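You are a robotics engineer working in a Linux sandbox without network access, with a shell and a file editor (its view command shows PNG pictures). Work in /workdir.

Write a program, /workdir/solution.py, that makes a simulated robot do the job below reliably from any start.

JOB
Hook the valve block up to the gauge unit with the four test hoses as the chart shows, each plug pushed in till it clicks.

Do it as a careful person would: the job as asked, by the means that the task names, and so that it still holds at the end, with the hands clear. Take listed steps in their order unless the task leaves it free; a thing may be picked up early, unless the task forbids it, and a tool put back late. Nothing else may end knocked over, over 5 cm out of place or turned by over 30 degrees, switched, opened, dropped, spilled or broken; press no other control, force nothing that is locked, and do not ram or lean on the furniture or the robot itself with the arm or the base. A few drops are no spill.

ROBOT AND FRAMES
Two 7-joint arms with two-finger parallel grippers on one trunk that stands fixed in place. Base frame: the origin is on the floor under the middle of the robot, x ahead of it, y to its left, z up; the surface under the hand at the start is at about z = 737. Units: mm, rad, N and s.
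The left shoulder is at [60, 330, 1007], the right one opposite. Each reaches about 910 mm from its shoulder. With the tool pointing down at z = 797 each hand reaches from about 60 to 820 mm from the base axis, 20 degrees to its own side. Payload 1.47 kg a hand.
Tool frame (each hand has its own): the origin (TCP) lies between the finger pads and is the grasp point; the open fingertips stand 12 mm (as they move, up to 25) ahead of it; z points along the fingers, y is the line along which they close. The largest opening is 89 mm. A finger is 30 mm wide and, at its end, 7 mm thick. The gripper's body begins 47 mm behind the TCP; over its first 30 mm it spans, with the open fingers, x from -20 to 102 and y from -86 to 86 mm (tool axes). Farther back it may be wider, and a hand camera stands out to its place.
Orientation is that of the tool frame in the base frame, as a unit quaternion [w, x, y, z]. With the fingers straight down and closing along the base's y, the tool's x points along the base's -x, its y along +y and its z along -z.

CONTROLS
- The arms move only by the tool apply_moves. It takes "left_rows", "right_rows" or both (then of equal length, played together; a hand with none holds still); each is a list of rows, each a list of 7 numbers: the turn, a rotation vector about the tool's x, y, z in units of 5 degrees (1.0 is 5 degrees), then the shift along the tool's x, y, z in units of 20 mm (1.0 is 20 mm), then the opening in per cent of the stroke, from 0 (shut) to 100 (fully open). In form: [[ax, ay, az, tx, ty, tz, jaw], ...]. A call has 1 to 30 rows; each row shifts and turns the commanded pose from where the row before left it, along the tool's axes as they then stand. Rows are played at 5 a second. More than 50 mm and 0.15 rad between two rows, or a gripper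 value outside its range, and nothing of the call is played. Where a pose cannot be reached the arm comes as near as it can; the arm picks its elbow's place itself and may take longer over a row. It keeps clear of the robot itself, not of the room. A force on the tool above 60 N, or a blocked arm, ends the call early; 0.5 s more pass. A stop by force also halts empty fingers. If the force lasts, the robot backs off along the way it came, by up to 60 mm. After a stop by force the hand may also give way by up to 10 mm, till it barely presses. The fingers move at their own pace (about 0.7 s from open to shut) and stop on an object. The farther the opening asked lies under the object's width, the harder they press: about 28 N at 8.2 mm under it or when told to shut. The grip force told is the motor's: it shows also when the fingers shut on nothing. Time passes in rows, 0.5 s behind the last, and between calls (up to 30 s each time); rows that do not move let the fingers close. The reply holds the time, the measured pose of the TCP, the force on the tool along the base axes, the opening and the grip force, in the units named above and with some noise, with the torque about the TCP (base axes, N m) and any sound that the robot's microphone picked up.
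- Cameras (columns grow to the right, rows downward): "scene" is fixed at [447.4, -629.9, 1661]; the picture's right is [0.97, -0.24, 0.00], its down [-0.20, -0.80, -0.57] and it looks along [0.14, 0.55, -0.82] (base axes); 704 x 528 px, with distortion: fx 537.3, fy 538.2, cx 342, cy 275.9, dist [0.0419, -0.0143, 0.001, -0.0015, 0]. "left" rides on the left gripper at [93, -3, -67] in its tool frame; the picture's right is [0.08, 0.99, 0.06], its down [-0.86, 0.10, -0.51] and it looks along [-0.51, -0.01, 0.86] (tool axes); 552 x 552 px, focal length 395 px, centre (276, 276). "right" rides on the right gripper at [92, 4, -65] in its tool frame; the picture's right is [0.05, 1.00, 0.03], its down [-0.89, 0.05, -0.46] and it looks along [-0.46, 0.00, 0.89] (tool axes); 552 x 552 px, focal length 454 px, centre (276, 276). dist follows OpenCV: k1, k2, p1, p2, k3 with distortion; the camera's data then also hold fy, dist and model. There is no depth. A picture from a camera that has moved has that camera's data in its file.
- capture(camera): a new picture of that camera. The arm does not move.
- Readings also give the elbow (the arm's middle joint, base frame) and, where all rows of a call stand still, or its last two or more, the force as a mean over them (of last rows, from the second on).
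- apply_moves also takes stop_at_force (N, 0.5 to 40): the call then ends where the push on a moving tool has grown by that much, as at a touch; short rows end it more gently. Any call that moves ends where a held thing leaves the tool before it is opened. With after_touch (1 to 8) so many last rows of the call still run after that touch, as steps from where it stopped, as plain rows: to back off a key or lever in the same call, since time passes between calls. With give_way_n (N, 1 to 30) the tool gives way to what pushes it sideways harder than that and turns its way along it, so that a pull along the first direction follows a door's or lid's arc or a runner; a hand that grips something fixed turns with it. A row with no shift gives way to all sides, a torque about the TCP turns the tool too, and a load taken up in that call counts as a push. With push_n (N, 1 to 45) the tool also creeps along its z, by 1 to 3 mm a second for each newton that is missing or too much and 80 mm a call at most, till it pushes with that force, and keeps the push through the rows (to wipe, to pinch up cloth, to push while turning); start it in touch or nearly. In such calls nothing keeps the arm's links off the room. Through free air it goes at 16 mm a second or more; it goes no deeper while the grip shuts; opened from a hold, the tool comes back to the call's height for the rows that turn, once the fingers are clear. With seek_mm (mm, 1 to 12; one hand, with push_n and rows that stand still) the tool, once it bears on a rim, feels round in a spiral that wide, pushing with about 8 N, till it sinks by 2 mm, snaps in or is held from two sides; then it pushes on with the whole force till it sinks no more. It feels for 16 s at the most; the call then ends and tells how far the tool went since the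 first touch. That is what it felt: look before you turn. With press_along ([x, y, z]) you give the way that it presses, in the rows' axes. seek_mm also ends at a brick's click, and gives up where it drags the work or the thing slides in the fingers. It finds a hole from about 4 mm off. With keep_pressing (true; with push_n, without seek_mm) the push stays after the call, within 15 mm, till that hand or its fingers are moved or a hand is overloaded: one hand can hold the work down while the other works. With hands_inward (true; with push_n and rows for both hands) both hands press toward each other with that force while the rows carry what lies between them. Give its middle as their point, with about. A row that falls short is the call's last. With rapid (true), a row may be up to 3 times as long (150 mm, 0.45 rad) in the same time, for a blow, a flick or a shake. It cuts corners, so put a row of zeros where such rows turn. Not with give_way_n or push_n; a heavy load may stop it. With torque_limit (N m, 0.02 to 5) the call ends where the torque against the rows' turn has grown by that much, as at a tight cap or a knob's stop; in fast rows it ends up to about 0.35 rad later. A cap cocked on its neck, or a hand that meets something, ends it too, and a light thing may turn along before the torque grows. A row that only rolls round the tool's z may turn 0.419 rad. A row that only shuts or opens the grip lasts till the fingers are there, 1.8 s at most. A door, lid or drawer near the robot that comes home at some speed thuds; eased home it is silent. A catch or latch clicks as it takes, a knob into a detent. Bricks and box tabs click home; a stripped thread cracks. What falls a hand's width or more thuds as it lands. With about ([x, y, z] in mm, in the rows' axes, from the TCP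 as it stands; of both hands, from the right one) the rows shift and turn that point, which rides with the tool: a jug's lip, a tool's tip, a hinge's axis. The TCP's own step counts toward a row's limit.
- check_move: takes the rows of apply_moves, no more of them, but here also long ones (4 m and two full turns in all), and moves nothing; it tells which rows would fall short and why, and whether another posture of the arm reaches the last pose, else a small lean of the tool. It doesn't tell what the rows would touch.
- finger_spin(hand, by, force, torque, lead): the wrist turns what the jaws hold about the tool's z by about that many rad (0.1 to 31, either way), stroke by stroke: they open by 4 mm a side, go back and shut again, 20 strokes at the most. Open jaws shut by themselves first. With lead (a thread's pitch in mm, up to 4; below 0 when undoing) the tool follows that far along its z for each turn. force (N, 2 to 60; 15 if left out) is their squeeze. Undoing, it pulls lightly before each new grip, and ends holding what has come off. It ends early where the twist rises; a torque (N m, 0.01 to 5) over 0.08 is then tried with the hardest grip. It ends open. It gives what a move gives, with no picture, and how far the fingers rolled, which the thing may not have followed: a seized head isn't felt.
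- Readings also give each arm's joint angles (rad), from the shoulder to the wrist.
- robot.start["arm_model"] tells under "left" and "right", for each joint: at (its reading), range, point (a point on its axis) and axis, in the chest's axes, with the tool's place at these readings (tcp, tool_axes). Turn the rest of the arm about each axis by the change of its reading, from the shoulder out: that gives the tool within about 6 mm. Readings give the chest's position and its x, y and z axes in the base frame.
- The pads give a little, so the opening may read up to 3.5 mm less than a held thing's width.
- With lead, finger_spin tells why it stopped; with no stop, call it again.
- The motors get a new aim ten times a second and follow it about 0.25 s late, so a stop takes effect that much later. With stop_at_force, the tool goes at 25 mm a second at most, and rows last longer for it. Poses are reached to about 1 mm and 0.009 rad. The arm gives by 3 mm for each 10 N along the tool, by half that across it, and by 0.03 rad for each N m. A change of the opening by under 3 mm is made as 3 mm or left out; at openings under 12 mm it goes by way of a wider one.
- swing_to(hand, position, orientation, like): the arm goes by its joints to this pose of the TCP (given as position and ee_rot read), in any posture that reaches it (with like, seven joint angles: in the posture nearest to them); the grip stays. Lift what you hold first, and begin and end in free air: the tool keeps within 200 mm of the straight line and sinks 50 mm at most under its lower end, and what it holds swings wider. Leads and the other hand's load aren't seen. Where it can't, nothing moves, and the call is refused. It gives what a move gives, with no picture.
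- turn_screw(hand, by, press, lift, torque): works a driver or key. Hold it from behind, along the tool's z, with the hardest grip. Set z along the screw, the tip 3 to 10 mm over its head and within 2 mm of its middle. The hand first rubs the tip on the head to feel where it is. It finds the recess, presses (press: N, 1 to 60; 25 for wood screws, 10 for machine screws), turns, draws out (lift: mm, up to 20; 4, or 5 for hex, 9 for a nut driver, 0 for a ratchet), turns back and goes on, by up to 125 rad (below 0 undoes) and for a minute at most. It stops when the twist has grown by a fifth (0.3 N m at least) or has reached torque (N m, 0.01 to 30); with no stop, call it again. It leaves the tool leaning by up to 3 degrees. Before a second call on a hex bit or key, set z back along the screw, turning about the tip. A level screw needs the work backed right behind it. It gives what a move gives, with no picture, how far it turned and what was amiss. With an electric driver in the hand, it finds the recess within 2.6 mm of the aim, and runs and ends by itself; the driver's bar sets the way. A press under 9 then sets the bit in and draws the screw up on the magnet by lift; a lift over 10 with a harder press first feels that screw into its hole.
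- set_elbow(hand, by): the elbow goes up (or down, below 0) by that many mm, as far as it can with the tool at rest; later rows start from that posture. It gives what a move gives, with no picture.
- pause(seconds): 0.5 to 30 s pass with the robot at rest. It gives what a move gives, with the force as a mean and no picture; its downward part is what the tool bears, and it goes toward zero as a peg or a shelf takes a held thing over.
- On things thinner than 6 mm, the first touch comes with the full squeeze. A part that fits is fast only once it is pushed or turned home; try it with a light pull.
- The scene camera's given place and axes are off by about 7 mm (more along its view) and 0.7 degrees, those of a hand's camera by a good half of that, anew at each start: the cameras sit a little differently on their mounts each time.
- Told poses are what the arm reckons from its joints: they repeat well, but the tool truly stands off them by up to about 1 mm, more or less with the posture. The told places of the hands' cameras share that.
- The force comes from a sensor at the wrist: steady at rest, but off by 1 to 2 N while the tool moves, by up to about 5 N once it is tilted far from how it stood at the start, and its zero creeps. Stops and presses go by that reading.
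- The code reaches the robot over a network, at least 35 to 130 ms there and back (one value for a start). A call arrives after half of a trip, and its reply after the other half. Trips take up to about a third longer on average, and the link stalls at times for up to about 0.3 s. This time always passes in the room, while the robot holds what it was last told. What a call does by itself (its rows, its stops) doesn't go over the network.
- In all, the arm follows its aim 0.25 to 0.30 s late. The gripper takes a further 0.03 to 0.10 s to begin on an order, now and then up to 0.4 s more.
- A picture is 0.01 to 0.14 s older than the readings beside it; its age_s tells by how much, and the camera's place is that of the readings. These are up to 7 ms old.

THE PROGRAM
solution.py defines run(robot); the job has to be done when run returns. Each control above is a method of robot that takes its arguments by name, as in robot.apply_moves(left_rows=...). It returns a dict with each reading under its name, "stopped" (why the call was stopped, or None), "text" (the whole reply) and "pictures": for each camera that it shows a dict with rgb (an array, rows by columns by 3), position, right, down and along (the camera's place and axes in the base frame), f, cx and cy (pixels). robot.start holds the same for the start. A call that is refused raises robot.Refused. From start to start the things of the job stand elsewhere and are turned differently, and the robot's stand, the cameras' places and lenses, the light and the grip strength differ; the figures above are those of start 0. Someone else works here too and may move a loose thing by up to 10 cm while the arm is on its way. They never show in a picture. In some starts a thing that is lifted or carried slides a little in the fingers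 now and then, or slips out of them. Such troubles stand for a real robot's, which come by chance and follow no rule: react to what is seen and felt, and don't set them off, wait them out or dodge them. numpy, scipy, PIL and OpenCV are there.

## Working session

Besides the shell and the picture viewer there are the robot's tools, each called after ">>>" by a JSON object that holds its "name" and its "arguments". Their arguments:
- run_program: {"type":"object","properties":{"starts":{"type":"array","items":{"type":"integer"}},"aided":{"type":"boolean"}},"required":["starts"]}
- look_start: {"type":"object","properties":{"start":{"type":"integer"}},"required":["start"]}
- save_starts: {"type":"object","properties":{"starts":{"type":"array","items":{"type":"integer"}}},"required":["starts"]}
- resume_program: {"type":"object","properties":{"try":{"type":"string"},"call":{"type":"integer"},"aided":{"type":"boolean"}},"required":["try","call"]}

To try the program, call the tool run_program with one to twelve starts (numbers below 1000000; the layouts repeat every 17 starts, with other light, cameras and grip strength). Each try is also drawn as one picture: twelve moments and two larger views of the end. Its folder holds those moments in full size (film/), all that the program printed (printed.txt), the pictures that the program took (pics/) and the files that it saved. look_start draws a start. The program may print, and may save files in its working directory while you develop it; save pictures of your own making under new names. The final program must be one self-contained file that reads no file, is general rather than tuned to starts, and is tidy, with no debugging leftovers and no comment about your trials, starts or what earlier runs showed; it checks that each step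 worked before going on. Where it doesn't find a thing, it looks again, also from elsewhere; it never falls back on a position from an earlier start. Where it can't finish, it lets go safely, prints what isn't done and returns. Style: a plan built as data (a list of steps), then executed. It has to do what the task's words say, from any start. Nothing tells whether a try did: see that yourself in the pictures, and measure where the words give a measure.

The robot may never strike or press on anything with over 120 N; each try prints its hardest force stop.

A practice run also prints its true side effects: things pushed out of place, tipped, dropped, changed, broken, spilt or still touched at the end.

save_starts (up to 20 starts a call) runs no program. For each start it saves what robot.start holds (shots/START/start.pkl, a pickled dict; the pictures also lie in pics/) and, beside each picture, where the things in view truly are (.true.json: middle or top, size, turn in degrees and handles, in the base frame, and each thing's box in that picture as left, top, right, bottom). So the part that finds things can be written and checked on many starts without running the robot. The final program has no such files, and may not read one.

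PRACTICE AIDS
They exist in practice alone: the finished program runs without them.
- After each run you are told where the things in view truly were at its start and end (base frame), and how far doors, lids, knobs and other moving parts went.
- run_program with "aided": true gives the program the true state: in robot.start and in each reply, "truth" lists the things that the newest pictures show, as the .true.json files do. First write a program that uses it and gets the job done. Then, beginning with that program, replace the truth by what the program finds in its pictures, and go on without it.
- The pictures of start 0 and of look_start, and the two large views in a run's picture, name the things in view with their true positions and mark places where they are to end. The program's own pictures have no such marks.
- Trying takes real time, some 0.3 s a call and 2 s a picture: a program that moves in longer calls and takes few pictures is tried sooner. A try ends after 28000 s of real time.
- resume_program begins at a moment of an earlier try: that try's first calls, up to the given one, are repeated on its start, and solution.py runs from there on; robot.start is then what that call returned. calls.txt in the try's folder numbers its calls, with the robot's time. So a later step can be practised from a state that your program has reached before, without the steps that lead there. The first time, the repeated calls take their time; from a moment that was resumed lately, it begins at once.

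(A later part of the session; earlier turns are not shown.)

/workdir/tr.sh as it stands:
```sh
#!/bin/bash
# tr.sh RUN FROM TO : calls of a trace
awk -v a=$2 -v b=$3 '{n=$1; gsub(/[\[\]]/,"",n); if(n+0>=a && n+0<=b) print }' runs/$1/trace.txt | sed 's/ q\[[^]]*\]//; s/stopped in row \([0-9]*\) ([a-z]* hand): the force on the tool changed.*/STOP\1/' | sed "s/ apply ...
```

```bash
cd /workdir && wc -l src/*.py && cat tt.sh && ls
```

```text
  138 src/a_geometry.py
  187 src/b_ports.py
   85 src/c_chart.py
  123 src/d_shapes.py
  224 src/e_plugs.py
  149 src/f_arm.py
  113 src/g_grips.py
  262 src/h_workplace.py
  471 src/i_job.py
   72 src/j_plan.py
   77 src/z_debug.py
 1901 total
#!/bin/bash
# compact trace
./tr.sh $1 $2 $3 | grep -v "pic\|check\|contextlib\|w88\|w89\|>> lay_down" | sed 's/ t[0-9]* / /; s/ e[0-9][0-9][0-9][0-9]//; s/\([0-9][0-9]\)\.[0-9]/\1/g; s/  */ /g' | cut -c1-${4:-110}
__pycache__
bak
base_exp.py
build.sh
dev.py
e1.py
e10.py
e11.py
e12.py
e13.py
e14.py
e2.py
e3.py
e4.py
e5.py
e6.py
e7.py
e8.py
e9.py
ed.py
ev.sh
exp1.py
exp2.py
exp_head.py
pics
runs
shots
showlog.py
solution.py
src
start0
t_brace.py
t_brace2.py
t_brace3.py
t_chart.py
t_chartpos.py
t_elb.py
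t_fit.py
t_fk.py
t_fol.py
t_hand.py
t_held.py
t_hem.py
t_lab.py
t_off.py
t_ov.py
t_plugs.py
t_ports.py
t_push.py
t_push2.py
t_reach.py
t_roll.py
t_side.py
t_sl.py
t_stats.py
t_stats2.py
t_top.py
t_tr.py
tr.sh
tt.sh
v
x_gauge.py
x_peel.py
x_shove.py
x_white.py
```

```bash
cd /workdir && cat src/i_job.py
```

```text
# ---------------------------------------------------------------- handling

LIGHT_FIT, FIRM_FIT, MOST_FORCE = 11.0, 20.0, 46.0
SIDEWAYS_GIVE, SAG = 0.27, 0.12
BRACE_FORCE, TAUT_FORCE = 45.0, 7.0
# One aim at a port after another: (mm to the right, mm up, the push that the port's mouth may take).
AIMS = ((0, 0.4, LIGHT_FIT), (0, 1.6, LIGHT_FIT), (0, 0.4, FIRM_FIT), (1.5, 0.4, FIRM_FIT), (-1.5, 0.4, FIRM_FIT),
        (0, -1.2, FIRM_FIT), (0, 3.0, FIRM_FIT), (0, -2.7, FIRM_FIT))


class Job(Workplace):
    """The steps of the job."""

    def __init__(self, robot):
        super().__init__(robot)
        self.tried, self.missed = [], []
        self.anchor, self.leash = None, 0.0

    def has_room(self, arm, grip):
        """Whether the hand can come down to a grip without meeting anything."""
        if arm.slack(grip.pose) < 12 or arm.twist(grip.pose) < -16:
            return False
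        if grip.on_hose and not self.on_bench(grip.point):
            return False
        way = [grip.above(height) for height in (0, 25, 50, 80)]
        return (clearance(self.obstacles(), [*way, *grip.hoist], grip.opening) > 3
                and self.clear([way[-1], self.raised(way[-1])], grip.opening, 3.0))

    def hemmed_in(self, colour, kind):
        """Whether a hose end was not seen, or lies where no plain grip on its plug has room."""
        arm, plug = self.arms[kind], self.loose.get((colour, kind))
        grips = plug_grips(arm, plug, self.bench, self.scale) if plug else ()
        return not any(self.has_room(arm, grip) for grip in grips if grip.cost < PLAIN_GRIP)

    def choose_grip(self, arm, grips, bench_map, clutter):
        """The cheapest grip that has room and that the arm can reach, or None."""
        def cost(grip):
            repeats = sum(np.linalg.norm(grip.point - old.point) < 12 and angle_between(grip.pose.axes, old.pose.axes) < 12
                          for old in self.tried)
            misses = sum(np.linalg.norm(grip.point - old.point) < 20 for old in self.missed)
            overhang = grip.point[0] < BENCH_FRONT
            return grip.cost + 0.6 * crowding(grip, bench_map, clutter) + 30 * repeats + 30 * misses ** 2 + 150 * overhang

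        clutter = clutter.astype(np.float32)
        for grip in itertools.islice((grip for grip in sorted(grips, key=cost) if self.has_room(arm, grip)), 60):
            if arm.can_follow(self.raised(grip.above(80)), grip.above(80), grip.pose, *grip.hoist):
                return grip
        return None

    def grip_for(self, arm, plug, close_map, wide_map):
        """A grip on a plug, or else on its hose as near to it as there is room."""
        for bench_map in (close_map, wide_map):
            hose = bench_map.hose_of(plug)
            grips = list(hose_grips(arm, hose, self.bench, self.scale))
            if bench_map is close_map:
                grips += plug_grips(arm, plug, self.bench, self.scale)
            grip = self.choose_grip(arm, grips, bench_map, bench_map.clutter(plug, hose))
            if grip:
                return grip
        return None

    def grip_on_hose(self, colour, kind, maps):
        """A grip for a plug that is out of sight or out of reach. The place where its hose ends stands in for the plug."""
        hose = self.follow_hose(colour, OTHER[kind], maps)[::-1]
        bench_map = max(maps, key=lambda bench_map: bench_map.at(bench_map.valid, hose[:40]).sum())
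        over_floor = ~self.on_bench(hose, -25.0) & (bench_map.at(bench_map.level, hose) < 0.6)
        hose = hose[min(np.argmin(over_floor), len(hose) - 6):]
        arm, end = self.call(kind), Plug(colour, hose[0], unit(hose[0] - hose[5]))
        unseen = max(0.0, (HOSE_LENGTH - 2 * TAIL) * self.scale - 5.0 * len(hose))
        grips = [replace(grip, behind=grip.behind + unseen)
                 for grip in hose_grips(arm, hose, self.bench, self.scale) if grip.behind > 60]
        if not self.on_bench(end.middle, -30.0):
            grips = [hoisting(grip, end) for grip in grips] + [replace(grip, cost=grip.cost + 50) for grip in grips]
        grip = self.choose_grip(arm, grips, bench_map, bench_map.clutter(end, hose))
        if grip is None:
            raise StepFailed(f"no loose {colour} plug was found that can be taken")
        return end, grip

    def find_grip(self, colour, kind):
        """Looks from one place after another; returns a loose plug, a grip for it and a map of the bench."""
        arm, maps, seen = self.arms[kind], [], None
        for overview in self.overviews(kind):
            maps.append(overview)
            guesses = [] if seen else self.own_plugs(overview, colour, kind, SURE_PLUG if len(maps) == 1 else LIKELY_PLUG)
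            seen = seen or next(filter(None, (self.examine(arm, guess) for guess in guesses[:2])), None)
            if self.gauge_lost:
                raise StepFailed("the gauge unit has moved")
            if seen:
                self.loose[colour, kind] = seen[0]
                grip = self.grip_for(arm, *seen, overview)
                if grip:
                    return seen[0], grip, maps[0]
        return *self.grip_on_hose(colour, kind, maps), maps[0]

    def take(self, kind, plug, grip):
        """Closes the fingers on a grip and lifts; returns where the plug should sit in the tool's axes.

        It notes how far from the hose's other end the hand may go: a loose end may be drawn along a little.
        """
        arm = self.arms[kind]
        self.anchor = self.last_seen(plug.colour, OTHER[kind])
        self.leash = HOSE_LENGTH * self.scale - grip.behind + (-40 if (plug.colour, OTHER[kind]) in self.entered else 130)
        self.tried.append(grip)
        arm.opening = grip.opening
        arm.go(self.raised(grip.above(80)), grip.above(80), grip.above(22))
        arm.move(grip.above(-5), step=2.5, stop_at_force=4.0)
        short = arm.read("position")[2] - grip.pose.place[2]
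        size = 2 * self.scale * (HOSE_RADIUS if grip.on_hose else PLUG_RADIUS)
        if short > 7 or not max(size - 3.5, 0.8) < arm.grip(0.0) < size + 3.5:
            self.missed.append(grip)
            self.let_go(arm, grip.opening)
            raise StepFailed("the fingers did not close on it")
        held, arm.held_width = held_by(plug, arm.measured()), arm.read("width")
        arm.move(lifted(arm.pose, 20), step=10.0)
        arm.check_hold()
        if grip.hoist and not arm.tow(grip.hoist, TAUT_FORCE):
            arm.go(grip.above(30))
            raise StepFailed("the hose is caught under the bench's edge")
        return Plug(plug.colour, held.middle * [1, 0, 1], unit(held.axis * [1, 0, 1]))

    def stretch(self, point):
        """How far a point lies from the other end of the hose that is held."""
        return np.linalg.norm(point - self.anchor.middle) if self.anchor else 0.0

    def let_go(self, arm, opening):
        arm.grip(opening)
        arm.go(lifted(arm.pose, 80), step=25.0)

    def low_way(self, start, goal):
        """A way to carry what is held low over the bench, turning it where there is room."""
        front, ways = min(panel.middle[0] for panel in self.panels.values()) - 190, []
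        for share in (0.5, 0.0, 1.0):
            via = start.place + share * (goal.place - start.place)
            via[0] = min(via[0], front)
            before, after = replace(start, place=via), replace(goal, place=via)
            ways += [[after, goal], [before, goal], [before, after, goal]]
        ways = [[goal], *ways, [self.raised(start), self.raised(goal), goal]]
        margin = min(8.0, clearance(self.obstacles(), [start, goal], 15) - 1)
        for way in ways:
            if self.clear([start, *way], 15, margin):
                return way
        raise StepFailed("there is no clear way to carry the plug")

    def carry(self, arm, goal):
        """Lifts what is held and takes it to a pose; frees its hose where that holds it back."""
        for freed in (False, True):
            start = lifted(arm.pose, max(0.0, self.bench + 95 - arm.pose.place[2]))
            if arm.tow([start, *self.low_way(start, goal)], TAUT_FORCE):
                return arm.go(goal)
            if not freed:
                self.free_hose(arm)
        raise StepFailed("the hose holds the plug back")

    def way_out(self, arm):
        """The poses that lead what is held toward the robot and then out to this arm's side of the bench."""
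        inner = max(arm.side * self.panels[GAUGE].middle[1], -90.0)
        outer = max(arm.side * panel.middle[1] for panel in self.panels.values()) + 170
        boxes = self.obstacles()

        def allowed(pose):
            return clearance(boxes, [pose], 15) > 1 and self.stretch(pose.place) < self.leash

        for spare in (0, 50, 100, 200):
            corners = [replace(arm.pose, place=np.array([BENCH_FRONT + ahead, arm.side * aside, self.bench + 85]))
                       for ahead, aside in ((0, inner + spare), (45, outer))]
            if arm.can_follow(*corners):
                return list(itertools.takewhile(allowed, poses_along([arm.pose, *corners], 15.0, 8.0)))
        return []

    def free_hose(self, arm):
        """Draws a caught hose toward the robot. If it sticks, the other hand tilts the gauge unit off it bit by bit."""
        way = self.way_out(arm)
        if not way or arm.tow(way, TAUT_FORCE):
            return
        with self.at_gauge_edge(arm.other) as tilts:
            for tilt in tilts:
                arm.other.move(tilt, step=3.0)
                rest = way[np.argmin([np.linalg.norm((pose.place - arm.pose.place)[:2]) for pose in way]):]
                low = [pose.moved((self.bench + 45 - pose.place[2]) * UP) for pose in rest[:3]]
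                # A taut hose rises with the unit; a slack one drops out from under it.
                toward = unit((self.panels[GAUGE].middle - arm.pose.place) * [1, 1, 0])
                arm.tow([low[0].moved(50 * toward)], 2 * TAUT_FORCE)
                if arm.tow(low + rest[3:], 1.3 * TAUT_FORCE):
                    return

    @contextlib.contextmanager
    def at_gauge_edge(self, arm):
        """Brings a hand to the gauge unit's upper front edge and gives the poses that lean the unit back by a few degrees.

        They end before the unit could slide far from its place. Afterwards the hand eases it down again.
        """
        panel = self.panels[GAUGE]
        spot, arc = panel.middle + 88 * self.scale * UP, unit(panel.inward + 0.6 * UP)
        touch = Pose(spot, arm.wrist_yaw(yaw_of(arm.shoulder - spot)), -55.0)
        hand = hand_points(0) @ touch.axes.T
        touch = touch.moved(-hand[np.argmax(hand @ panel.inward)])
        way = [self.raised(touch.moved(-25 * arc - 40 * panel.inward)), touch.moved(-25 * arc)]
        if not arm.can_follow(*way, touch):
            yield []
            return
        arm.opening = 0.0
        arm.go(*way)
        self.gauge_lost = True
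        try:
            yield [touch.moved(reach * arc) for reach in (24, 28, 34, 40, 46)
                   if (panel.middle + reach * arc - self.first_places[GAUGE]) @ panel.inward < 42]
        finally:
            arm.move(way[-1], step=2.0)
            arm.shift(-40 * panel.inward, step=20.0)
            self.park(arm)

    def free_place(self, kind, plug, grip, overview):
        """The hand's pose for laying a plug down in the open, turned so that it can be taken well."""
        arm, panel, boxes = self.arms[kind], self.panels[kind], self.obstacles()
        free = overview.plain & ~overview.clutter(plug, overview.hose_of(plug)[:10 + int(grip.behind / 5)])
        room = ndimage.distance_transform_edt(free).astype(np.float32)
        spare = HOSE_LENGTH * self.scale - max(grip.behind, 0) - 50
        places = []
        facings, inmost = ((0,), -280) if grip.on_hose else ((40, 65, 90, 115, 140), -80)
        for back, outward, facing in itertools.product(range(90, 391, 20), range(inmost, 201, 20), facings):
            spot = np.append(panel.middle[:2] + [-back, arm.side * outward], grip.point[2])
            turn = 0.0 if grip.on_hose else wrap(arm.side * facing - yaw_of(plug.axis))
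            end = dragged(plug.middle, grip.point, spot, grip.behind) if grip.on_hose else spot
            twisted = turn and not -15 < arm.side * (grip.pose.yaw + turn) < 295
            if twisted or arm.side * spot[1] < -110 or (kind == BLOCK and outward > 140):
                continue
            body = end + np.outer([-15, 0, 15], heading(yaw_of(plug.axis) + turn))
            cost = (4 * max(0, 32 - overview.at(room, body).min()) + 2 * max(0, 20 - overview.at(room, spot))
                    + 2 * max(0, 100 - min(box.distance(end) for box in boxes))
                    + 0.15 * np.linalg.norm(spot - grip.point) + 0.2 * abs(turn) + 2 * max(0, 30 - np.linalg.norm(end - plug.middle)))
            cost += 0.6 * max(0, (plug.middle - end) @ plug.axis - 20) * (not grip.on_hose)
            cost += 2 * max(0, BENCH_FRONT + 60 - end[0]) + max(0, -60 - arm.side * end[1])
            cost += 1.5 * max(0, self.stretch(spot) - spare)
            places.append((cost, spot, grip.pose.yaw + turn))
        for _, spot, yaw in sorted(places, key=lambda place: place[0]):
            pose = pinch_pose(spot, spot[2] - self.bench, yaw, grip.pose.pitch, 0, grip.opening)
            if arm.slack(pose) > 20 and clearance(boxes, [pose, pose.moved(50 * UP), pose.moved(100 * UP)], grip.opening) > 15:
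                return pose
        raise StepFailed("there is no free place for the plug")

    def lay_down(self, arm, pose, grip):
        """Lays a plug down, or drags it there by its hose."""
        self.carry(arm, pose.moved(65 * UP + 0.3 * (grip.pose.place - pose.place) if grip.on_hose else 45 * UP))
        arm.go(pose.moved(18 * UP))
        arm.move(pose.moved(-6 * UP), step=3.0, stop_at_force=4.0)
        self.let_go(arm, 30.0)

    def fetch_up(self, colour, kind):
        """Looks for a hose end that was not seen and, if it hangs over the bench's edge, lays it on the bench."""
        plug, grip, overview = self.find_grip(colour, kind)
        if grip.hoist:
            self.loose[colour, kind] = plug
            self.take(kind, plug, grip)
            self.lay_down(self.arms[kind], self.free_place(kind, plug, grip, overview), grip)
            if self.find_grip(colour, kind)[1].hoist:
                raise StepFailed("its plug still hangs over the edge")

    def draw_out(self, colour, kind):
        """Pulls a hose by its other end until the plug for a unit has come away from the units."""
        arm, other = self.arms[OTHER[kind]], (colour, OTHER[kind])
        if not self.hemmed_in(colour, kind):
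            return
        plug, grip, overview = self.find_grip(*other)
        self.take(OTHER[kind], plug, grip)
        self.loose.pop((colour, kind), None)
        self.free_hose(arm)
        shift = (arm.pose.place - grip.pose.place) * [1, 1, 0]
        plug, grip = replace(plug, middle=plug.middle + shift), replace(grip, point=grip.point + shift)
        self.lay_down(arm, self.free_place(OTHER[kind], plug, grip, overview), grip)
        self.survey_hoses(OTHER[kind])
        self.survey_hoses(kind)
        if self.hemmed_in(colour, kind):
            raise StepFailed("its plug has not come into the open")

    def in_hand(self, arm, view, held):
        """Measures the held plug anew, in the tool's axes."""
        arm.check_hold()
        now = arm.measured()
        return held_by(fit_rims(view, carried(held, now), self.scale, (1.0, 1.0, 2.0, 1.0, 8.0)), now)

    def port_pose(self, panel, port, held, gap):
        """The pose that lines the held plug up with a port, its tip `gap` mm in front of it."""
        pitch = np.degrees(np.arctan2(held.axis[2], -held.axis[0]))
        pose = Pose(panel.port(port) - gap * panel.inward, panel.yaw, pitch)
        return pose.moved(-pose.axes @ (held.middle + TIP * self.scale * held.axis))

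    def sits_well(self, panel, port, held):
        """Whether the plug, held like this, can be pushed home without the hand meeting the unit."""
        home = self.port_pose(panel, port, held, -NIPPLE * self.scale)
        firm = held.middle[2] < fingertip(15) and held.middle[0] > -14
        return held.score > 0.5 and firm and 4 < home.pitch < 26 and clearance(unit_boxes(panel), [home], 15) > 2.5

    def brace_poses(self, port, busy):
        """Poses with the left fingertips on the gauge unit's top, clear of the other hand, nearest the port first."""
        arm, panel = self.arms[BLOCK], self.panels[GAUGE]
        other = cKDTree(np.concatenate([pose.place + hand_points(30) @ pose.axes.T for pose in busy]))
        hand, case, options = hand_points(0)[::4], unit_boxes(panel)[0], []
        for aside, depth in itertools.product(range(-138, 113, 10), (20, 45, 68)):
            spot = panel.middle + self.scale * (depth * panel.inward + aside * panel.rightward + 100 * UP)
            offset, here = abs((spot - panel.port(port)) @ panel.rightward), []
            for yaw, lean in itertools.product(range(85, 150, 5), (50, 62, 70)):
                pose = Pose(spot, yaw, -lean)
                pose = pose.moved(-pose.axes @ [-15, 0, fingertip(0)])
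                if offset < 170 and arm.slack(pose) > 8:
                    points = pose.place + hand @ pose.axes.T
                    gap = other.query(points, distance_upper_bound=50)[0].min()
                    if gap > 13 and case.distance(points[hand[:, 2] < -45]).min() > 10:
                        here.append((max(offset, 15) - min(gap, 30) - 0.3 * min(arm.slack(pose), 30), pose))
            options += sorted(here, key=lambda option: option[0])[:1]
        return [pose for _, pose in sorted(options, key=lambda option: option[0])]

    @contextlib.contextmanager
    def braced(self, kind, port, busy):
        """Holds the loose gauge unit against the push: the left hand presses on its top and draws back a little."""
        if kind != GAUGE:
            yield
            return
        arm = self.arms[BLOCK]
        arm.opening = 0.0
        ways = ([self.raised(pose.moved(-90 * pose.axes[:, 2])), pose.moved(50 * UP), pose]
                for pose in self.brace_poses(port, busy))
        way = next((way for way in ways if arm.can_follow(*way)), None)
        if way is None:
            raise StepFailed("the left hand can't reach the gauge unit")
        back = unit(arm.shoulder - way[-1].place)
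        down = unit((back[2] + 0.08) * back * [1, 1, 0] - UP)
        arm.go(*way[:2])
        # With its elbow out to the side the stretched arm is stiffer against the press.
        arm.set_elbow(max(arm.read("elbow")[2] - 60, arm.shoulder[2]))
        arm.go(way[1], way[2].moved(14 * UP))
        try:
            if not arm.shift(-28 * UP, step=3.0, stop_at_force=5.0):
                raise StepFailed("the left hand did not meet the gauge unit")
            arm.shift(19 * down, step=8.0)
            arm.move(arm.pose, push_n=BRACE_FORCE, press_along=(down @ arm.pose.axes).tolist(), keep_pressing=True)
            self.robot.pause(seconds=1.0)
            yield
        finally:
            arm.shift(-70 * down, step=18.0)
            arm.pose = arm.measured()
            arm.move(way[0], way[0])
            arm.pose = arm.measured()
            self.park(arm)

    def push(self, arm, inward, zero, start, reach, fit=LIGHT_FIT):
        """Pushes on in short steps and yields sideways, so that the plug doesn't jam; returns the last depth and push.

        It ends at the click, `reach` mm past `start`, or where the force is too high for the depth.
        The depth counts from the other hand, which follows the unit that it holds.
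        """
        start = start - arm.other_hand()
        for _ in range(40):
            force = arm.read("force") - zero
            push, depth = -float(force @ inward), float((arm.read("position") - arm.other_hand() - start) @ inward)
            if arm.clicked or depth > reach or push > (fit if depth < 3.0 else MOST_FORCE):
                break
            arm.shift(2.8 * (inward + SAG * (push > 1.5) * UP) + SIDEWAYS_GIVE * (force + push * inward), step=10.0)
        arm.move(arm.measured())
        return depth, push

    def enter_port(self, arm, kind, port, held):
        """Aims the plug at the port by sight and pushes it in as far as the fingers' hold allows.

        Returns the plug as it then lies, or None where it did not find its way in.
        """
        for right, up, fit in AIMS:
            view = arm.look()
            held, panel = self.in_hand(arm, view, held), sighted(view, self.panels[kind])
            if not self.sits_well(panel, port, held):
                break
            mouth = self.port_pose(panel, port, held, 0.0).moved(right * panel.rightward + up * UP)
            arm.settle_at(mouth.moved(-9 * panel.inward), mouth.moved(-2.5 * panel.inward))
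            arm.clicked = False
            depth, _ = self.push(arm, panel.inward, arm.read("force"), mouth.place, NIPPLE * self.scale + 4, fit)
            if depth > 3.0 or arm.clicked:
                self.entered.add((held.colour, kind))
                return carried(held if arm.clicked else self.in_hand(arm, arm.look(), held), arm.measured())
            arm.go(mouth.moved(-10 * panel.inward), mouth.moved(-12 * panel.inward + 15 * UP))
        return None

    def shoulder_pose(self, panel, plug, pitch):
        """The pose with the fingertips on either side of the hose, just behind a plug's sleeve."""
        pose = Pose(plug.middle - (SLEEVE / 2 * self.scale + 3) * panel.inward - 2.5 * UP, panel.yaw, pitch)
        return pose.moved(-pose.axes @ [-15, 0, fingertip(7)])

    def push_by_shoulder(self, arm, panel, behind):
        """Pushes a plug that is part way in from behind its sleeve, where the fingers can't slide on it.

        Where the gauge unit gives way to a slow push, a brisk one lets the unit's own weight hold against it.
        """
        arm.grip(21.0)
        arm.go(behind, step=12.0)
        zero, arm.clicked = arm.read("force"), False
        if arm.grip(2 * HOSE_RADIUS * self.scale + 2.5) > 1.5 * PLUG_RADIUS * self.scale:
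            return
        reach = NIPPLE * self.scale + 6
        depth, push = self.push(arm, panel.inward, zero, behind.place - 3 * panel.inward, reach)
        if panel.kind == GAUGE and depth > reach and push > TAUT_FORCE:
            self.gauge_lost = True
            for stride in (24.0, 30.0):
                if not arm.clicked:
                    arm.shift(-11 * panel.inward, step=11.0)
                    arm.move(*(arm.pose.moved(length * (panel.inward + 0.04 * UP)) for length in (stride, 2 * stride, 20)), step=45.0)
                    arm.move(arm.measured())

    def leave_port(self, arm, key):
        if arm.clicked:
            self.seated.add(key)
        arm.grip(28.0)
        arm.go(arm.pose.moved(20 * UP - 15 * self.panels[key[1]].inward), step=15.0)

    def insert(self, arm, kind, port, held):
        """Plugs in what is held. Returns False, with the plug still in hand, if it has to be taken anew."""
        outlook = self.port_pose(self.panels[kind], min(max(port, 1), 2) if kind == GAUGE else port, held, 45.0)
        self.carry(arm, outlook.moved((85 if kind == GAUGE else 45) * UP))
        view = arm.look()
        held = self.in_hand(arm, view, held)
        if kind == GAUGE:
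            self.follow_gauge(view)
        panel = self.panels[kind]
        if (kind == GAUGE and self.gauge_lost) or not self.sits_well(panel, port, held):
            return False
        ready = self.port_pose(panel, port, held, 12.0)
        arm.go(ready.moved(25 * UP - 25 * panel.inward), ready.moved(15 * UP), step=25.0)
        with self.braced(kind, port, [arm.pose, ready.moved(28 * panel.inward)]):
            plug = self.enter_port(arm, kind, port, held)
            if plug is None:
                return False
            if not arm.clicked:
                self.push_by_shoulder(arm, panel, self.shoulder_pose(panel, plug, arm.pose.pitch))
            self.leave_port(arm, (held.colour, kind))
        arm.go(arm.pose.moved(50 * UP - 40 * panel.inward))
        return True

    def finish(self, arm, kind, port, plug):
        """Pushes home a plug that was left part way in."""
        panel = self.panels[kind]
        behind = self.shoulder_pose(panel, plug, PLUG_PITCH)
        arm.opening = 21.0
        arm.go(self.raised(behind), behind.moved(25 * UP))
        with self.braced(kind, port, [arm.pose, behind.moved(35 * panel.inward)]):
            self.push_by_shoulder(arm, panel, behind)
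            self.leave_port(arm, (plug.colour, kind))
        arm.go(arm.pose.moved(50 * UP - 40 * panel.inward))

    def connect(self, colour, kind, port):
        """Brings one end of a hose to its port, laying it down first where it can't be taken well."""
        arm, key = self.arms[kind], (colour, kind)
        for _ in range(4):
            plug = self.inspect(kind).get(colour) if key in self.entered else None
            if plug:
                self.finish(arm, kind, port, plug)
            else:
                plug, grip, overview = self.find_grip(colour, kind)
                held = self.take(kind, plug, grip)
                if not (grip.direct and self.insert(arm, kind, port, held)):
                    self.lay_down(arm, self.free_place(kind, plug, grip, overview), grip)
            if key in self.seated:
                return
        raise StepFailed("the plug did not go in")

    def clear_hands(self):
        """Sets down what a hand still holds and brings both hands to their rests."""
        for arm in self.arms.values():
            if arm.opening == 0 and arm.read("width") > 1:
                arm.shift(UP * (self.bench + 22 - arm.pose.place[2]), step=5.0, stop_at_force=4.0)
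            if arm.opening < 28:
                arm.grip(28.0)
            self.park(arm)
```

```bash
cd /workdir && cat src/f_arm.py src/j_plan.py src/z_debug.py x_white.py exp_head.py exp2.py
```

```text
# ---------------------------------------------------------------- arms

OUT_OF_REACH = "out of reach"


class Arm:
    """One arm with its hand camera. `pose` is the pose that it was last told to take."""

    def __init__(self, robot, name):
        self.robot, self.name, self.side = robot, name, SIDE_OF[name]
        self.reading = robot.start
        self.pose = self.measured()
        self.opening = STROKE
        self.mount = np.zeros(6)
        self.other, self.rest_posture = None, None
        self.held_width, self.clicked = 0.0, False
        view = View(robot.start["pictures"][name])
        self.eye = (view.origin - self.pose.place) @ self.pose.axes
        self.gaze = view.axes[:, 2] @ self.pose.axes
        shoulder = np.array(robot.start["arm_model"][name]["point"][0])
        self.shoulder = robot.start["chest position"] + shoulder @ np.array(robot.start["chest axes"])

    def read(self, what):
        return np.array(self.reading[f"{self.name}_{what}"], float)

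    def other_hand(self):
        return np.array(self.reading[f"{self.other.name}_position"], float)

    def wrist_yaw(self, yaw):
        """The same direction, counted the way round that this wrist can turn."""
        return self.side * ((self.side * yaw + 55.0) % 360.0 - 55.0)

    def measured(self):
        axes = Rotation.from_quat(np.roll(self.read("ee_rot"), -1)).as_matrix()
        yaw, roll, pitch = Rotation.from_matrix(axes @ tool_axes(0)).as_euler("ZXY", degrees=True)
        return Pose(self.read("position"), self.wrist_yaw(yaw), -pitch, roll)

    def rows(self, path, step, turn=8.0):
        poses = [self.pose] + poses_along([self.pose, *path], step, turn)
        return [[*map(float, Rotation.from_matrix(a.axes.T @ b.axes).as_rotvec(degrees=True) / 5),
                 *map(float, (b.place - a.place) @ a.axes / 20), float(100 * self.opening / STROKE)]
                for a, b in zip(poses, poses[1:])]

    def play(self, rows, **options):
        """Plays rows and returns why they were stopped, or None. After a stop both arms go on from where they stand."""
        for first in range(0, len(rows), 30):
            self.reading = self.robot.apply_moves(**{f"{self.name}_rows": rows[first:first + 30]}, **options)
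            self.clicked |= any(sound in str(self.reading.get("heard")) for sound in ("snap", "click"))
            if self.reading["stopped"] or OUT_OF_REACH in self.reading["text"]:
                self.other.reading = self.reading
                self.pose, self.other.pose = self.measured(), self.other.measured()
                return self.reading["stopped"] or OUT_OF_REACH
        return None

    def move(self, *path, step=40.0, **options):
        rows = self.rows(path, step)
        self.pose = path[-1]
        return self.play(rows, **options)

    def go(self, *path, step=40.0):
        """Moves through free air and comes to rest."""
        goal = path[-1]
        stopped = self.move(*path, goal, step=step)
        if stopped and self.opening > 0 and np.linalg.norm(self.read("force")) < 8 and "left the tool" in stopped:
            stopped = self.move(*path, goal, step=step)
        load = np.linalg.norm(self.read("force"))
        if not stopped and load < 2.5 and 3 < np.linalg.norm(self.read("position") - goal.place) < 20:
            self.pose = self.measured()
            self.move(goal, goal)
        now = self.measured()
        if np.linalg.norm(now.place - goal.place) > 6 + min(load, 8) or angle_between(now.axes, goal.axes) > 3:
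            self.pose = now
            raise StepFailed(f"the {self.name} hand fell short of its aim ({stopped})")

    def shift(self, by, step=2.0, **options):
        return self.move(self.pose.moved(by), step=step, **options)

    def tow(self, path, force):
        """Moves what is held until the pull on it has grown by `force`; returns whether it got to the path's end."""
        stopped = self.move(*path, step=20.0, stop_at_force=force)
        self.check_hold()
        if stopped == OUT_OF_REACH:
            raise StepFailed(f"the way is out of the {self.name} hand's reach")
        return not stopped

    def settle_at(self, before, pose):
        """Comes up to a pose in a straight line and takes out the joints' play across that line."""
        self.go(before, pose, step=15.0)
        way, miss = unit(pose.place - before.place), pose.place - self.read("position")
        miss -= (miss @ way) * way
        if np.linalg.norm(miss) > 0.5:
            self.shift(0.8 * miss)

    def grip(self, opening):
        self.opening = opening
        self.move(self.pose, self.pose, self.pose)
        return float(self.read("width"))

    def check_hold(self):
        if self.read("width") < 0.5 * self.held_width:
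            raise StepFailed("it slipped out of the fingers")

    def set_elbow(self, height):
        self.reading = self.robot.set_elbow(hand=self.name, by=float(height - self.read("elbow")[2]))
        if self.reading["stopped"]:
            self.pose = self.measured()

    def slack(self, pose):
        """How much farther the arm could stretch at a pose."""
        tool = pose.axes[:, 2]
        span = pose.place - 247.0 * tool - self.shoulder
        return 648.0 - np.hypot(span @ tool, np.linalg.norm(np.cross(span, tool)) - 76.0)

    def twist(self, pose):
        """How far the hand is turned outward from the arm's line; well below zero the elbow has to swing down."""
        return self.side * (pose.yaw - yaw_of(pose.place - self.shoulder))

    def can_follow(self, *path):
        rows = self.rows(path, 120.0, 30.0)[:30]
        return "would fall short:" not in self.robot.check_move(**{f"{self.name}_rows": rows})["text"]

    def viewpoint(self, target, distance, yaw, pitch, roll=0.0):
        """The pose from which the camera looks at a target; yaw and roll count toward this arm's side."""
        pose = Pose(target, self.side * yaw, pitch, self.side * roll)
        pose = pose.moved(-pose.axes @ (self.eye + distance * self.gaze))
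        while self.slack(pose) < 25:
            pose = pose.moved(10 * unit((self.shoulder - pose.place) * [1, 1, 0]))
        return pose

    def look(self):
        """A picture, with the mask of the hand's own fingers as `fingers`."""
        view = View(self.robot.capture(camera=self.name)["pictures"][self.name], self.mount)
        now = self.measured()
        view.fingers = cover(view, now.place + hand_parts(float(self.read("width")))[:-2] @ now.axes.T, 6)
        return view

    def rest(self, pose):
        """Goes to its resting pose, in the posture that it first had there."""
        self.move(pose)
        posture = self.read("joint angles")
        if self.rest_posture is None:
            self.rest_posture = posture
        if np.abs(posture - self.rest_posture).max() > 0.5 or np.linalg.norm(self.read("position") - pose.place) > 6:
            orientation = np.roll(Rotation.from_matrix(pose.axes).as_quat(), 1)
            self.reading = self.robot.swing_to(hand=self.name, position=pose.place.tolist(),
                                               orientation=orientation.tolist(), like=self.rest_posture.tolist())
            self.pose = self.measured()


# ---------------------------------------------------------------- plan

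@dataclass
class Step:
    """A method of Job with its arguments. The plan ends where a vital step has failed at every try."""
    action: str
    arguments: tuple = ()
    tries: int = 2
    vital: bool = False


SURVEY = [Step("measure_unit", (BLOCK,), vital=True), Step("measure_unit", (GAUGE,), vital=True),
          Step("read_chart", vital=True), Step("survey_hoses", (GAUGE,)), Step("survey_hoses", (BLOCK,))]
INSPECTION = [Step("inspect", (GAUGE,)), Step("inspect", (BLOCK,)), Step("clear_hands")]
HOSE_ENDS = list(itertools.product(COLOURS, (GAUGE, BLOCK)))
ROUNDS = 3


def plan_clearing(job):
    """The plugs to be brought into the open while both ends of their hoses are still loose."""
    return ([Step("fetch_up", end) for end in HOSE_ENDS if end not in job.loose]
            + [Step("draw_out", end, tries=3) for end in HOSE_ENDS if job.hemmed_in(*end)])


def plan_connections(job, kind):
    """The connections still to be made at a unit, in an order that leaves room round each plug when its turn comes."""
    spots = {colour: plug.middle for (colour, end), plug in job.loose.items() if end == kind}

    def hindrance(order):
        cost = 0.0
        for number, colour in enumerate(order):
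            later = [spots[other] for other in order[number + 1:] if other in spots]
            cost += sum(burial(job.panels[kind], job.wiring[colour, kind], spot) for spot in later)
            cost += sum(colour in spots and np.linalg.norm(spot - spots[colour]) < 30 for spot in later) ** 2
        return cost

    colours = [colour for colour in COLOURS if (colour, kind) not in job.seated]
    return [Step("connect", (colour, kind, job.wiring[colour, kind]), tries=3)
            for colour in min(itertools.permutations(colours), key=hindrance)]


def execute(job, plan):
    """Carries out the steps in turn; returns False if a vital one could not be done."""
    troubles = (StepFailed, job.robot.Refused)
    for step in plan:
        for _ in range(step.tries):
            try:
                getattr(job, step.action)(*step.arguments)
                break
            except troubles as trouble:
                print(f"{step.action}{step.arguments}: {trouble}")
                with contextlib.suppress(*troubles):
                    job.clear_hands()
        else:
            if step.vital:
                return False
    return True


def run(robot):
    job = Job(robot)
    wanted = set(HOSE_ENDS)
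    if execute(job, SURVEY):
        execute(job, plan_clearing(job))
        for _ in range(ROUNDS):
            if job.seated != wanted:
                execute(job, plan_connections(job, BLOCK) + [Step("survey_hoses", (GAUGE,))])
                execute(job, plan_connections(job, GAUGE) + INSPECTION)
    for colour, kind in sorted(wanted - job.seated):
        print(f"Not done: the {colour} hose is not plugged into the {kind}.")
    if job.seated == wanted:
        print("All eight plugs have clicked into the ports that the chart shows.")


# ---- development wrapper
import pickle, time, traceback
np.set_printoptions(suppress=True, precision=1, linewidth=200)
_LOG = []; _TR = open("trace.txt", "w"); _N = [0, 0.0]
def _t(*a):
    print(*a, file=_TR); _TR.flush()
def _fmt(x):
    if isinstance(x, Plug): return f"Plug({x.colour} {x.middle} ax{np.round(x.axis*100)} s{x.score:.2f})"
    if isinstance(x, Pose): return f"Pose({x.place} {x.angles})"
    if isinstance(x, Grip): return f"Grip({_fmt(x.pose)} w{x.opening:.0f} b{x.behind:.0f} {'DIRECT' if x.direct else 'HOIST' if x.hoist else 'RELAY'} c{x.cost:.0f})"
    if isinstance(x, Panel): return f"Panel({x.middle} y{x.yaw:.1f} s{x.scale:.3f})"
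    if isinstance(x, (View, BenchMap, Workplace)): return f"#{getattr(getattr(x,'view',x),'n','')}"
    if isinstance(x, Arm): return x.name
    if isinstance(x, dict): return str(list(x))[:60]
    if isinstance(x, (tuple, list)): return "(" + " ".join(_fmt(y) for y in x[:5]) + ")"
    if isinstance(x, float): return f"{x:.2f}"
    return str(x)[:70]
def _wrap(owner, name, args=False):
    f = owner[name] if isinstance(owner, dict) else getattr(owner, name, None)
    if f is None: return
    def g(*a, **k):
        if args: _t(f"[{_N[0]}] >> {name}", _fmt(a))
        try: r = f(*a, **k)
        except Exception as e:
            _t(f"[{_N[0]}] !! {name}", repr(e)[:200]); raise
        if r is not None: _t(f"[{_N[0]}] == {name}", _fmt(r))
        return r
    if isinstance(owner, dict): owner[name] = g
    else: setattr(owner, name, g)
for _n in ("calibrate", "sighted"): _wrap(globals(), _n)
for _n in ("examine", "grip_on_hose", "choose_grip", "take", "in_hand", "sits_well", "free_place", "enter_port", "push", "insert", "sight_port", "is_seated", "follow_gauge"): _wrap(Job, _n)
for _n in ("connect", "lay_down", "find_gauge", "finish", "push_by_shoulder", "inspect", "free_hose", "at_gauge_edge", "draw_out", "fetch_up"): _wrap(Job, _n, True)
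_wrap(BenchMap, "right_edge")
_look = Arm.look
def _look2(self):
    v = _look(self); v.n = _N[0]; _LOG.append(dict(n=_N[0], hand=self.name, mount=self.mount.copy(), pic=self.robot.pic, reading={k: x for k, x in self.reading.items() if k not in ("pictures", "truth")}, truth=self.robot.truth)); return v
Arm.look = _look2
_FITS = []
def _logfit(f):
    def g(view, guess, scale, spread):
        r = f(view, guess, scale, spread); _FITS.append((f.__name__, view.n, vars(guess), scale, spread, vars(r)))
        if spread[0] == 4: _t(f"[{_N[0]}] == seated?", _fmt(r), r.middle - guess.middle)
        return r
    return g
fit_rims = _logfit(fit_rims); fit_sleeve = _logfit(fit_sleeve)
class _Proxy:
    def __init__(s, r): s._r = r; s.start = r.start; s.Refused = r.Refused
    def __getattr__(s, name):
        def call(**k):
            if _N[1] > globals().get("_CAP", 1200): raise RuntimeError("dev time cap")
            r = getattr(s._r, name)(**k); _N[0] += 1
            if name == "capture":
                s.pic = r["pictures"][k["camera"]]; s.truth = r.get("truth"); _t(f"  {_N[0]} pic {k['camera']}")
            elif name == "check_move": _t(f"  {_N[0]} check", r["text"][:150])
            else:
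                h = k.get("hand") or ("right" if "right_rows" in k else "left"); _N[1] = r["time_s"]
                odd = [l[:110] for l in r["text"].split("\n") if not l.startswith(("left_", "right_", "chest", "time_s")) and "joints allow" not in l and not l.startswith("stops so far")]
                _t(f"  {_N[0]} t{r['time_s']:.0f} {name[:5]} {h[0]} n{len(k.get(h + '_rows', []))} {r[h + '_position']} F{r[h + '_force']} w{r[h + '_width']} e{r[h + '_elbow'][2]:.0f} q{np.array(r[h + '_joint angles'])}", *odd, *([f"L{r['left_position']}{r['left_force']}"] if h == "right" and r["left_force"][2] > 8 else []))
            return r
        return call
_JOB = []; _init = Job.__init__
def _init2(self, robot): _init(self, robot); _JOB.append(self)
Job.__init__ = _init2
_run = run
def run(robot):
    t = time.time(); p = _Proxy(robot)
    try: _run(p)
    except Exception: print("DEV CAP" if _N[1] > globals().get("_CAP", 1200) else traceback.format_exc()[-600:])
    j = _JOB[0]
    for e in _LOG: e["pic"] = dict(e["pic"], rgb=cv2.imencode(".png", e["pic"]["rgb"])[1])
    pickle.dump(dict(log=_LOG, fits=_FITS, panels={k: vars(v) for k, v in j.panels.items()}, edge=j.edge), open("log.pkl", "wb"))
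    print(f"real {time.time() - t:.0f}s cpu {time.process_time():.0f}s")
import builtins
def print(*a, **k):
    if k.get("file") or not (str(a[0]).startswith("Not done") and "_plan" in globals()): builtins.print(*a, **k)
_plan = plan_connections
def plan_connections(job, kind): return [s for s in _plan(job, kind) if s.arguments[0] == "white"]
ROUNDS = 1; _CAP = 600

np.set_printoptions(suppress=True, precision=1, linewidth=200)
class XArm(Arm):
    def __init__(self, robot, name):
        self.robot, self.name, self.side = robot, name, SIDE_OF[name]
        self.reading = robot.start; self.pose = self.measured(); self.opening = 0.0; self.mount = np.zeros(6)
def truth_of(robot, cam, name, near):
    r = robot.capture(camera=cam); T = [t for t in r['truth'] if t['name'] == name]
    t = min(T, key=lambda t: np.linalg.norm(np.array(t['centre']) - near)); return t['centre'], t['tilt']

def arms_of(robot):
    L, R = XArm(robot, "left"), XArm(robot, "right"); L.other, R.other = R, L
    for a in (L, R): a.clicked = False; a.held_width = 10
    return L, R
def show(robot, L, R, tag, cam="scene"):
    r = robot.capture(camera=cam)
    T = [(t['centre'], t.get('yaw'), t.get('tilt')) for t in r['truth'] if t['name'] == 'gauge unit' or t['name'] == 'white hose plug' and t['centre'][0] > 480]
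    print(tag, L.read("position"), L.read("force"), T)
def run(robot):
    L, R = arms_of(robot)
    show(robot, L, R, "stuck")
    toward = unit(np.array([680, -340, L.pose.place[2]]) - L.pose.place)
    p0 = L.pose
    L.move(p0.moved(50 * toward - 45 * UP), step=10.0); robot.pause(seconds=1.0)
    show(robot, L, R, "slack")
    print(L.tow([p0.moved(-30 * toward - 50 * UP)], 9.0))
    show(robot, L, R, "low pull")
    L.move(p0.moved(50 * toward - 45 * UP), step=10.0)
    print(L.tow([p0.moved(30 * toward - 50 * UP + 130 * LEFT + 50 * AHEAD), p0.moved(-50 * UP + 250 * LEFT + 50 * AHEAD)], 9.0))
    show(robot, L, R, "side pull")
```

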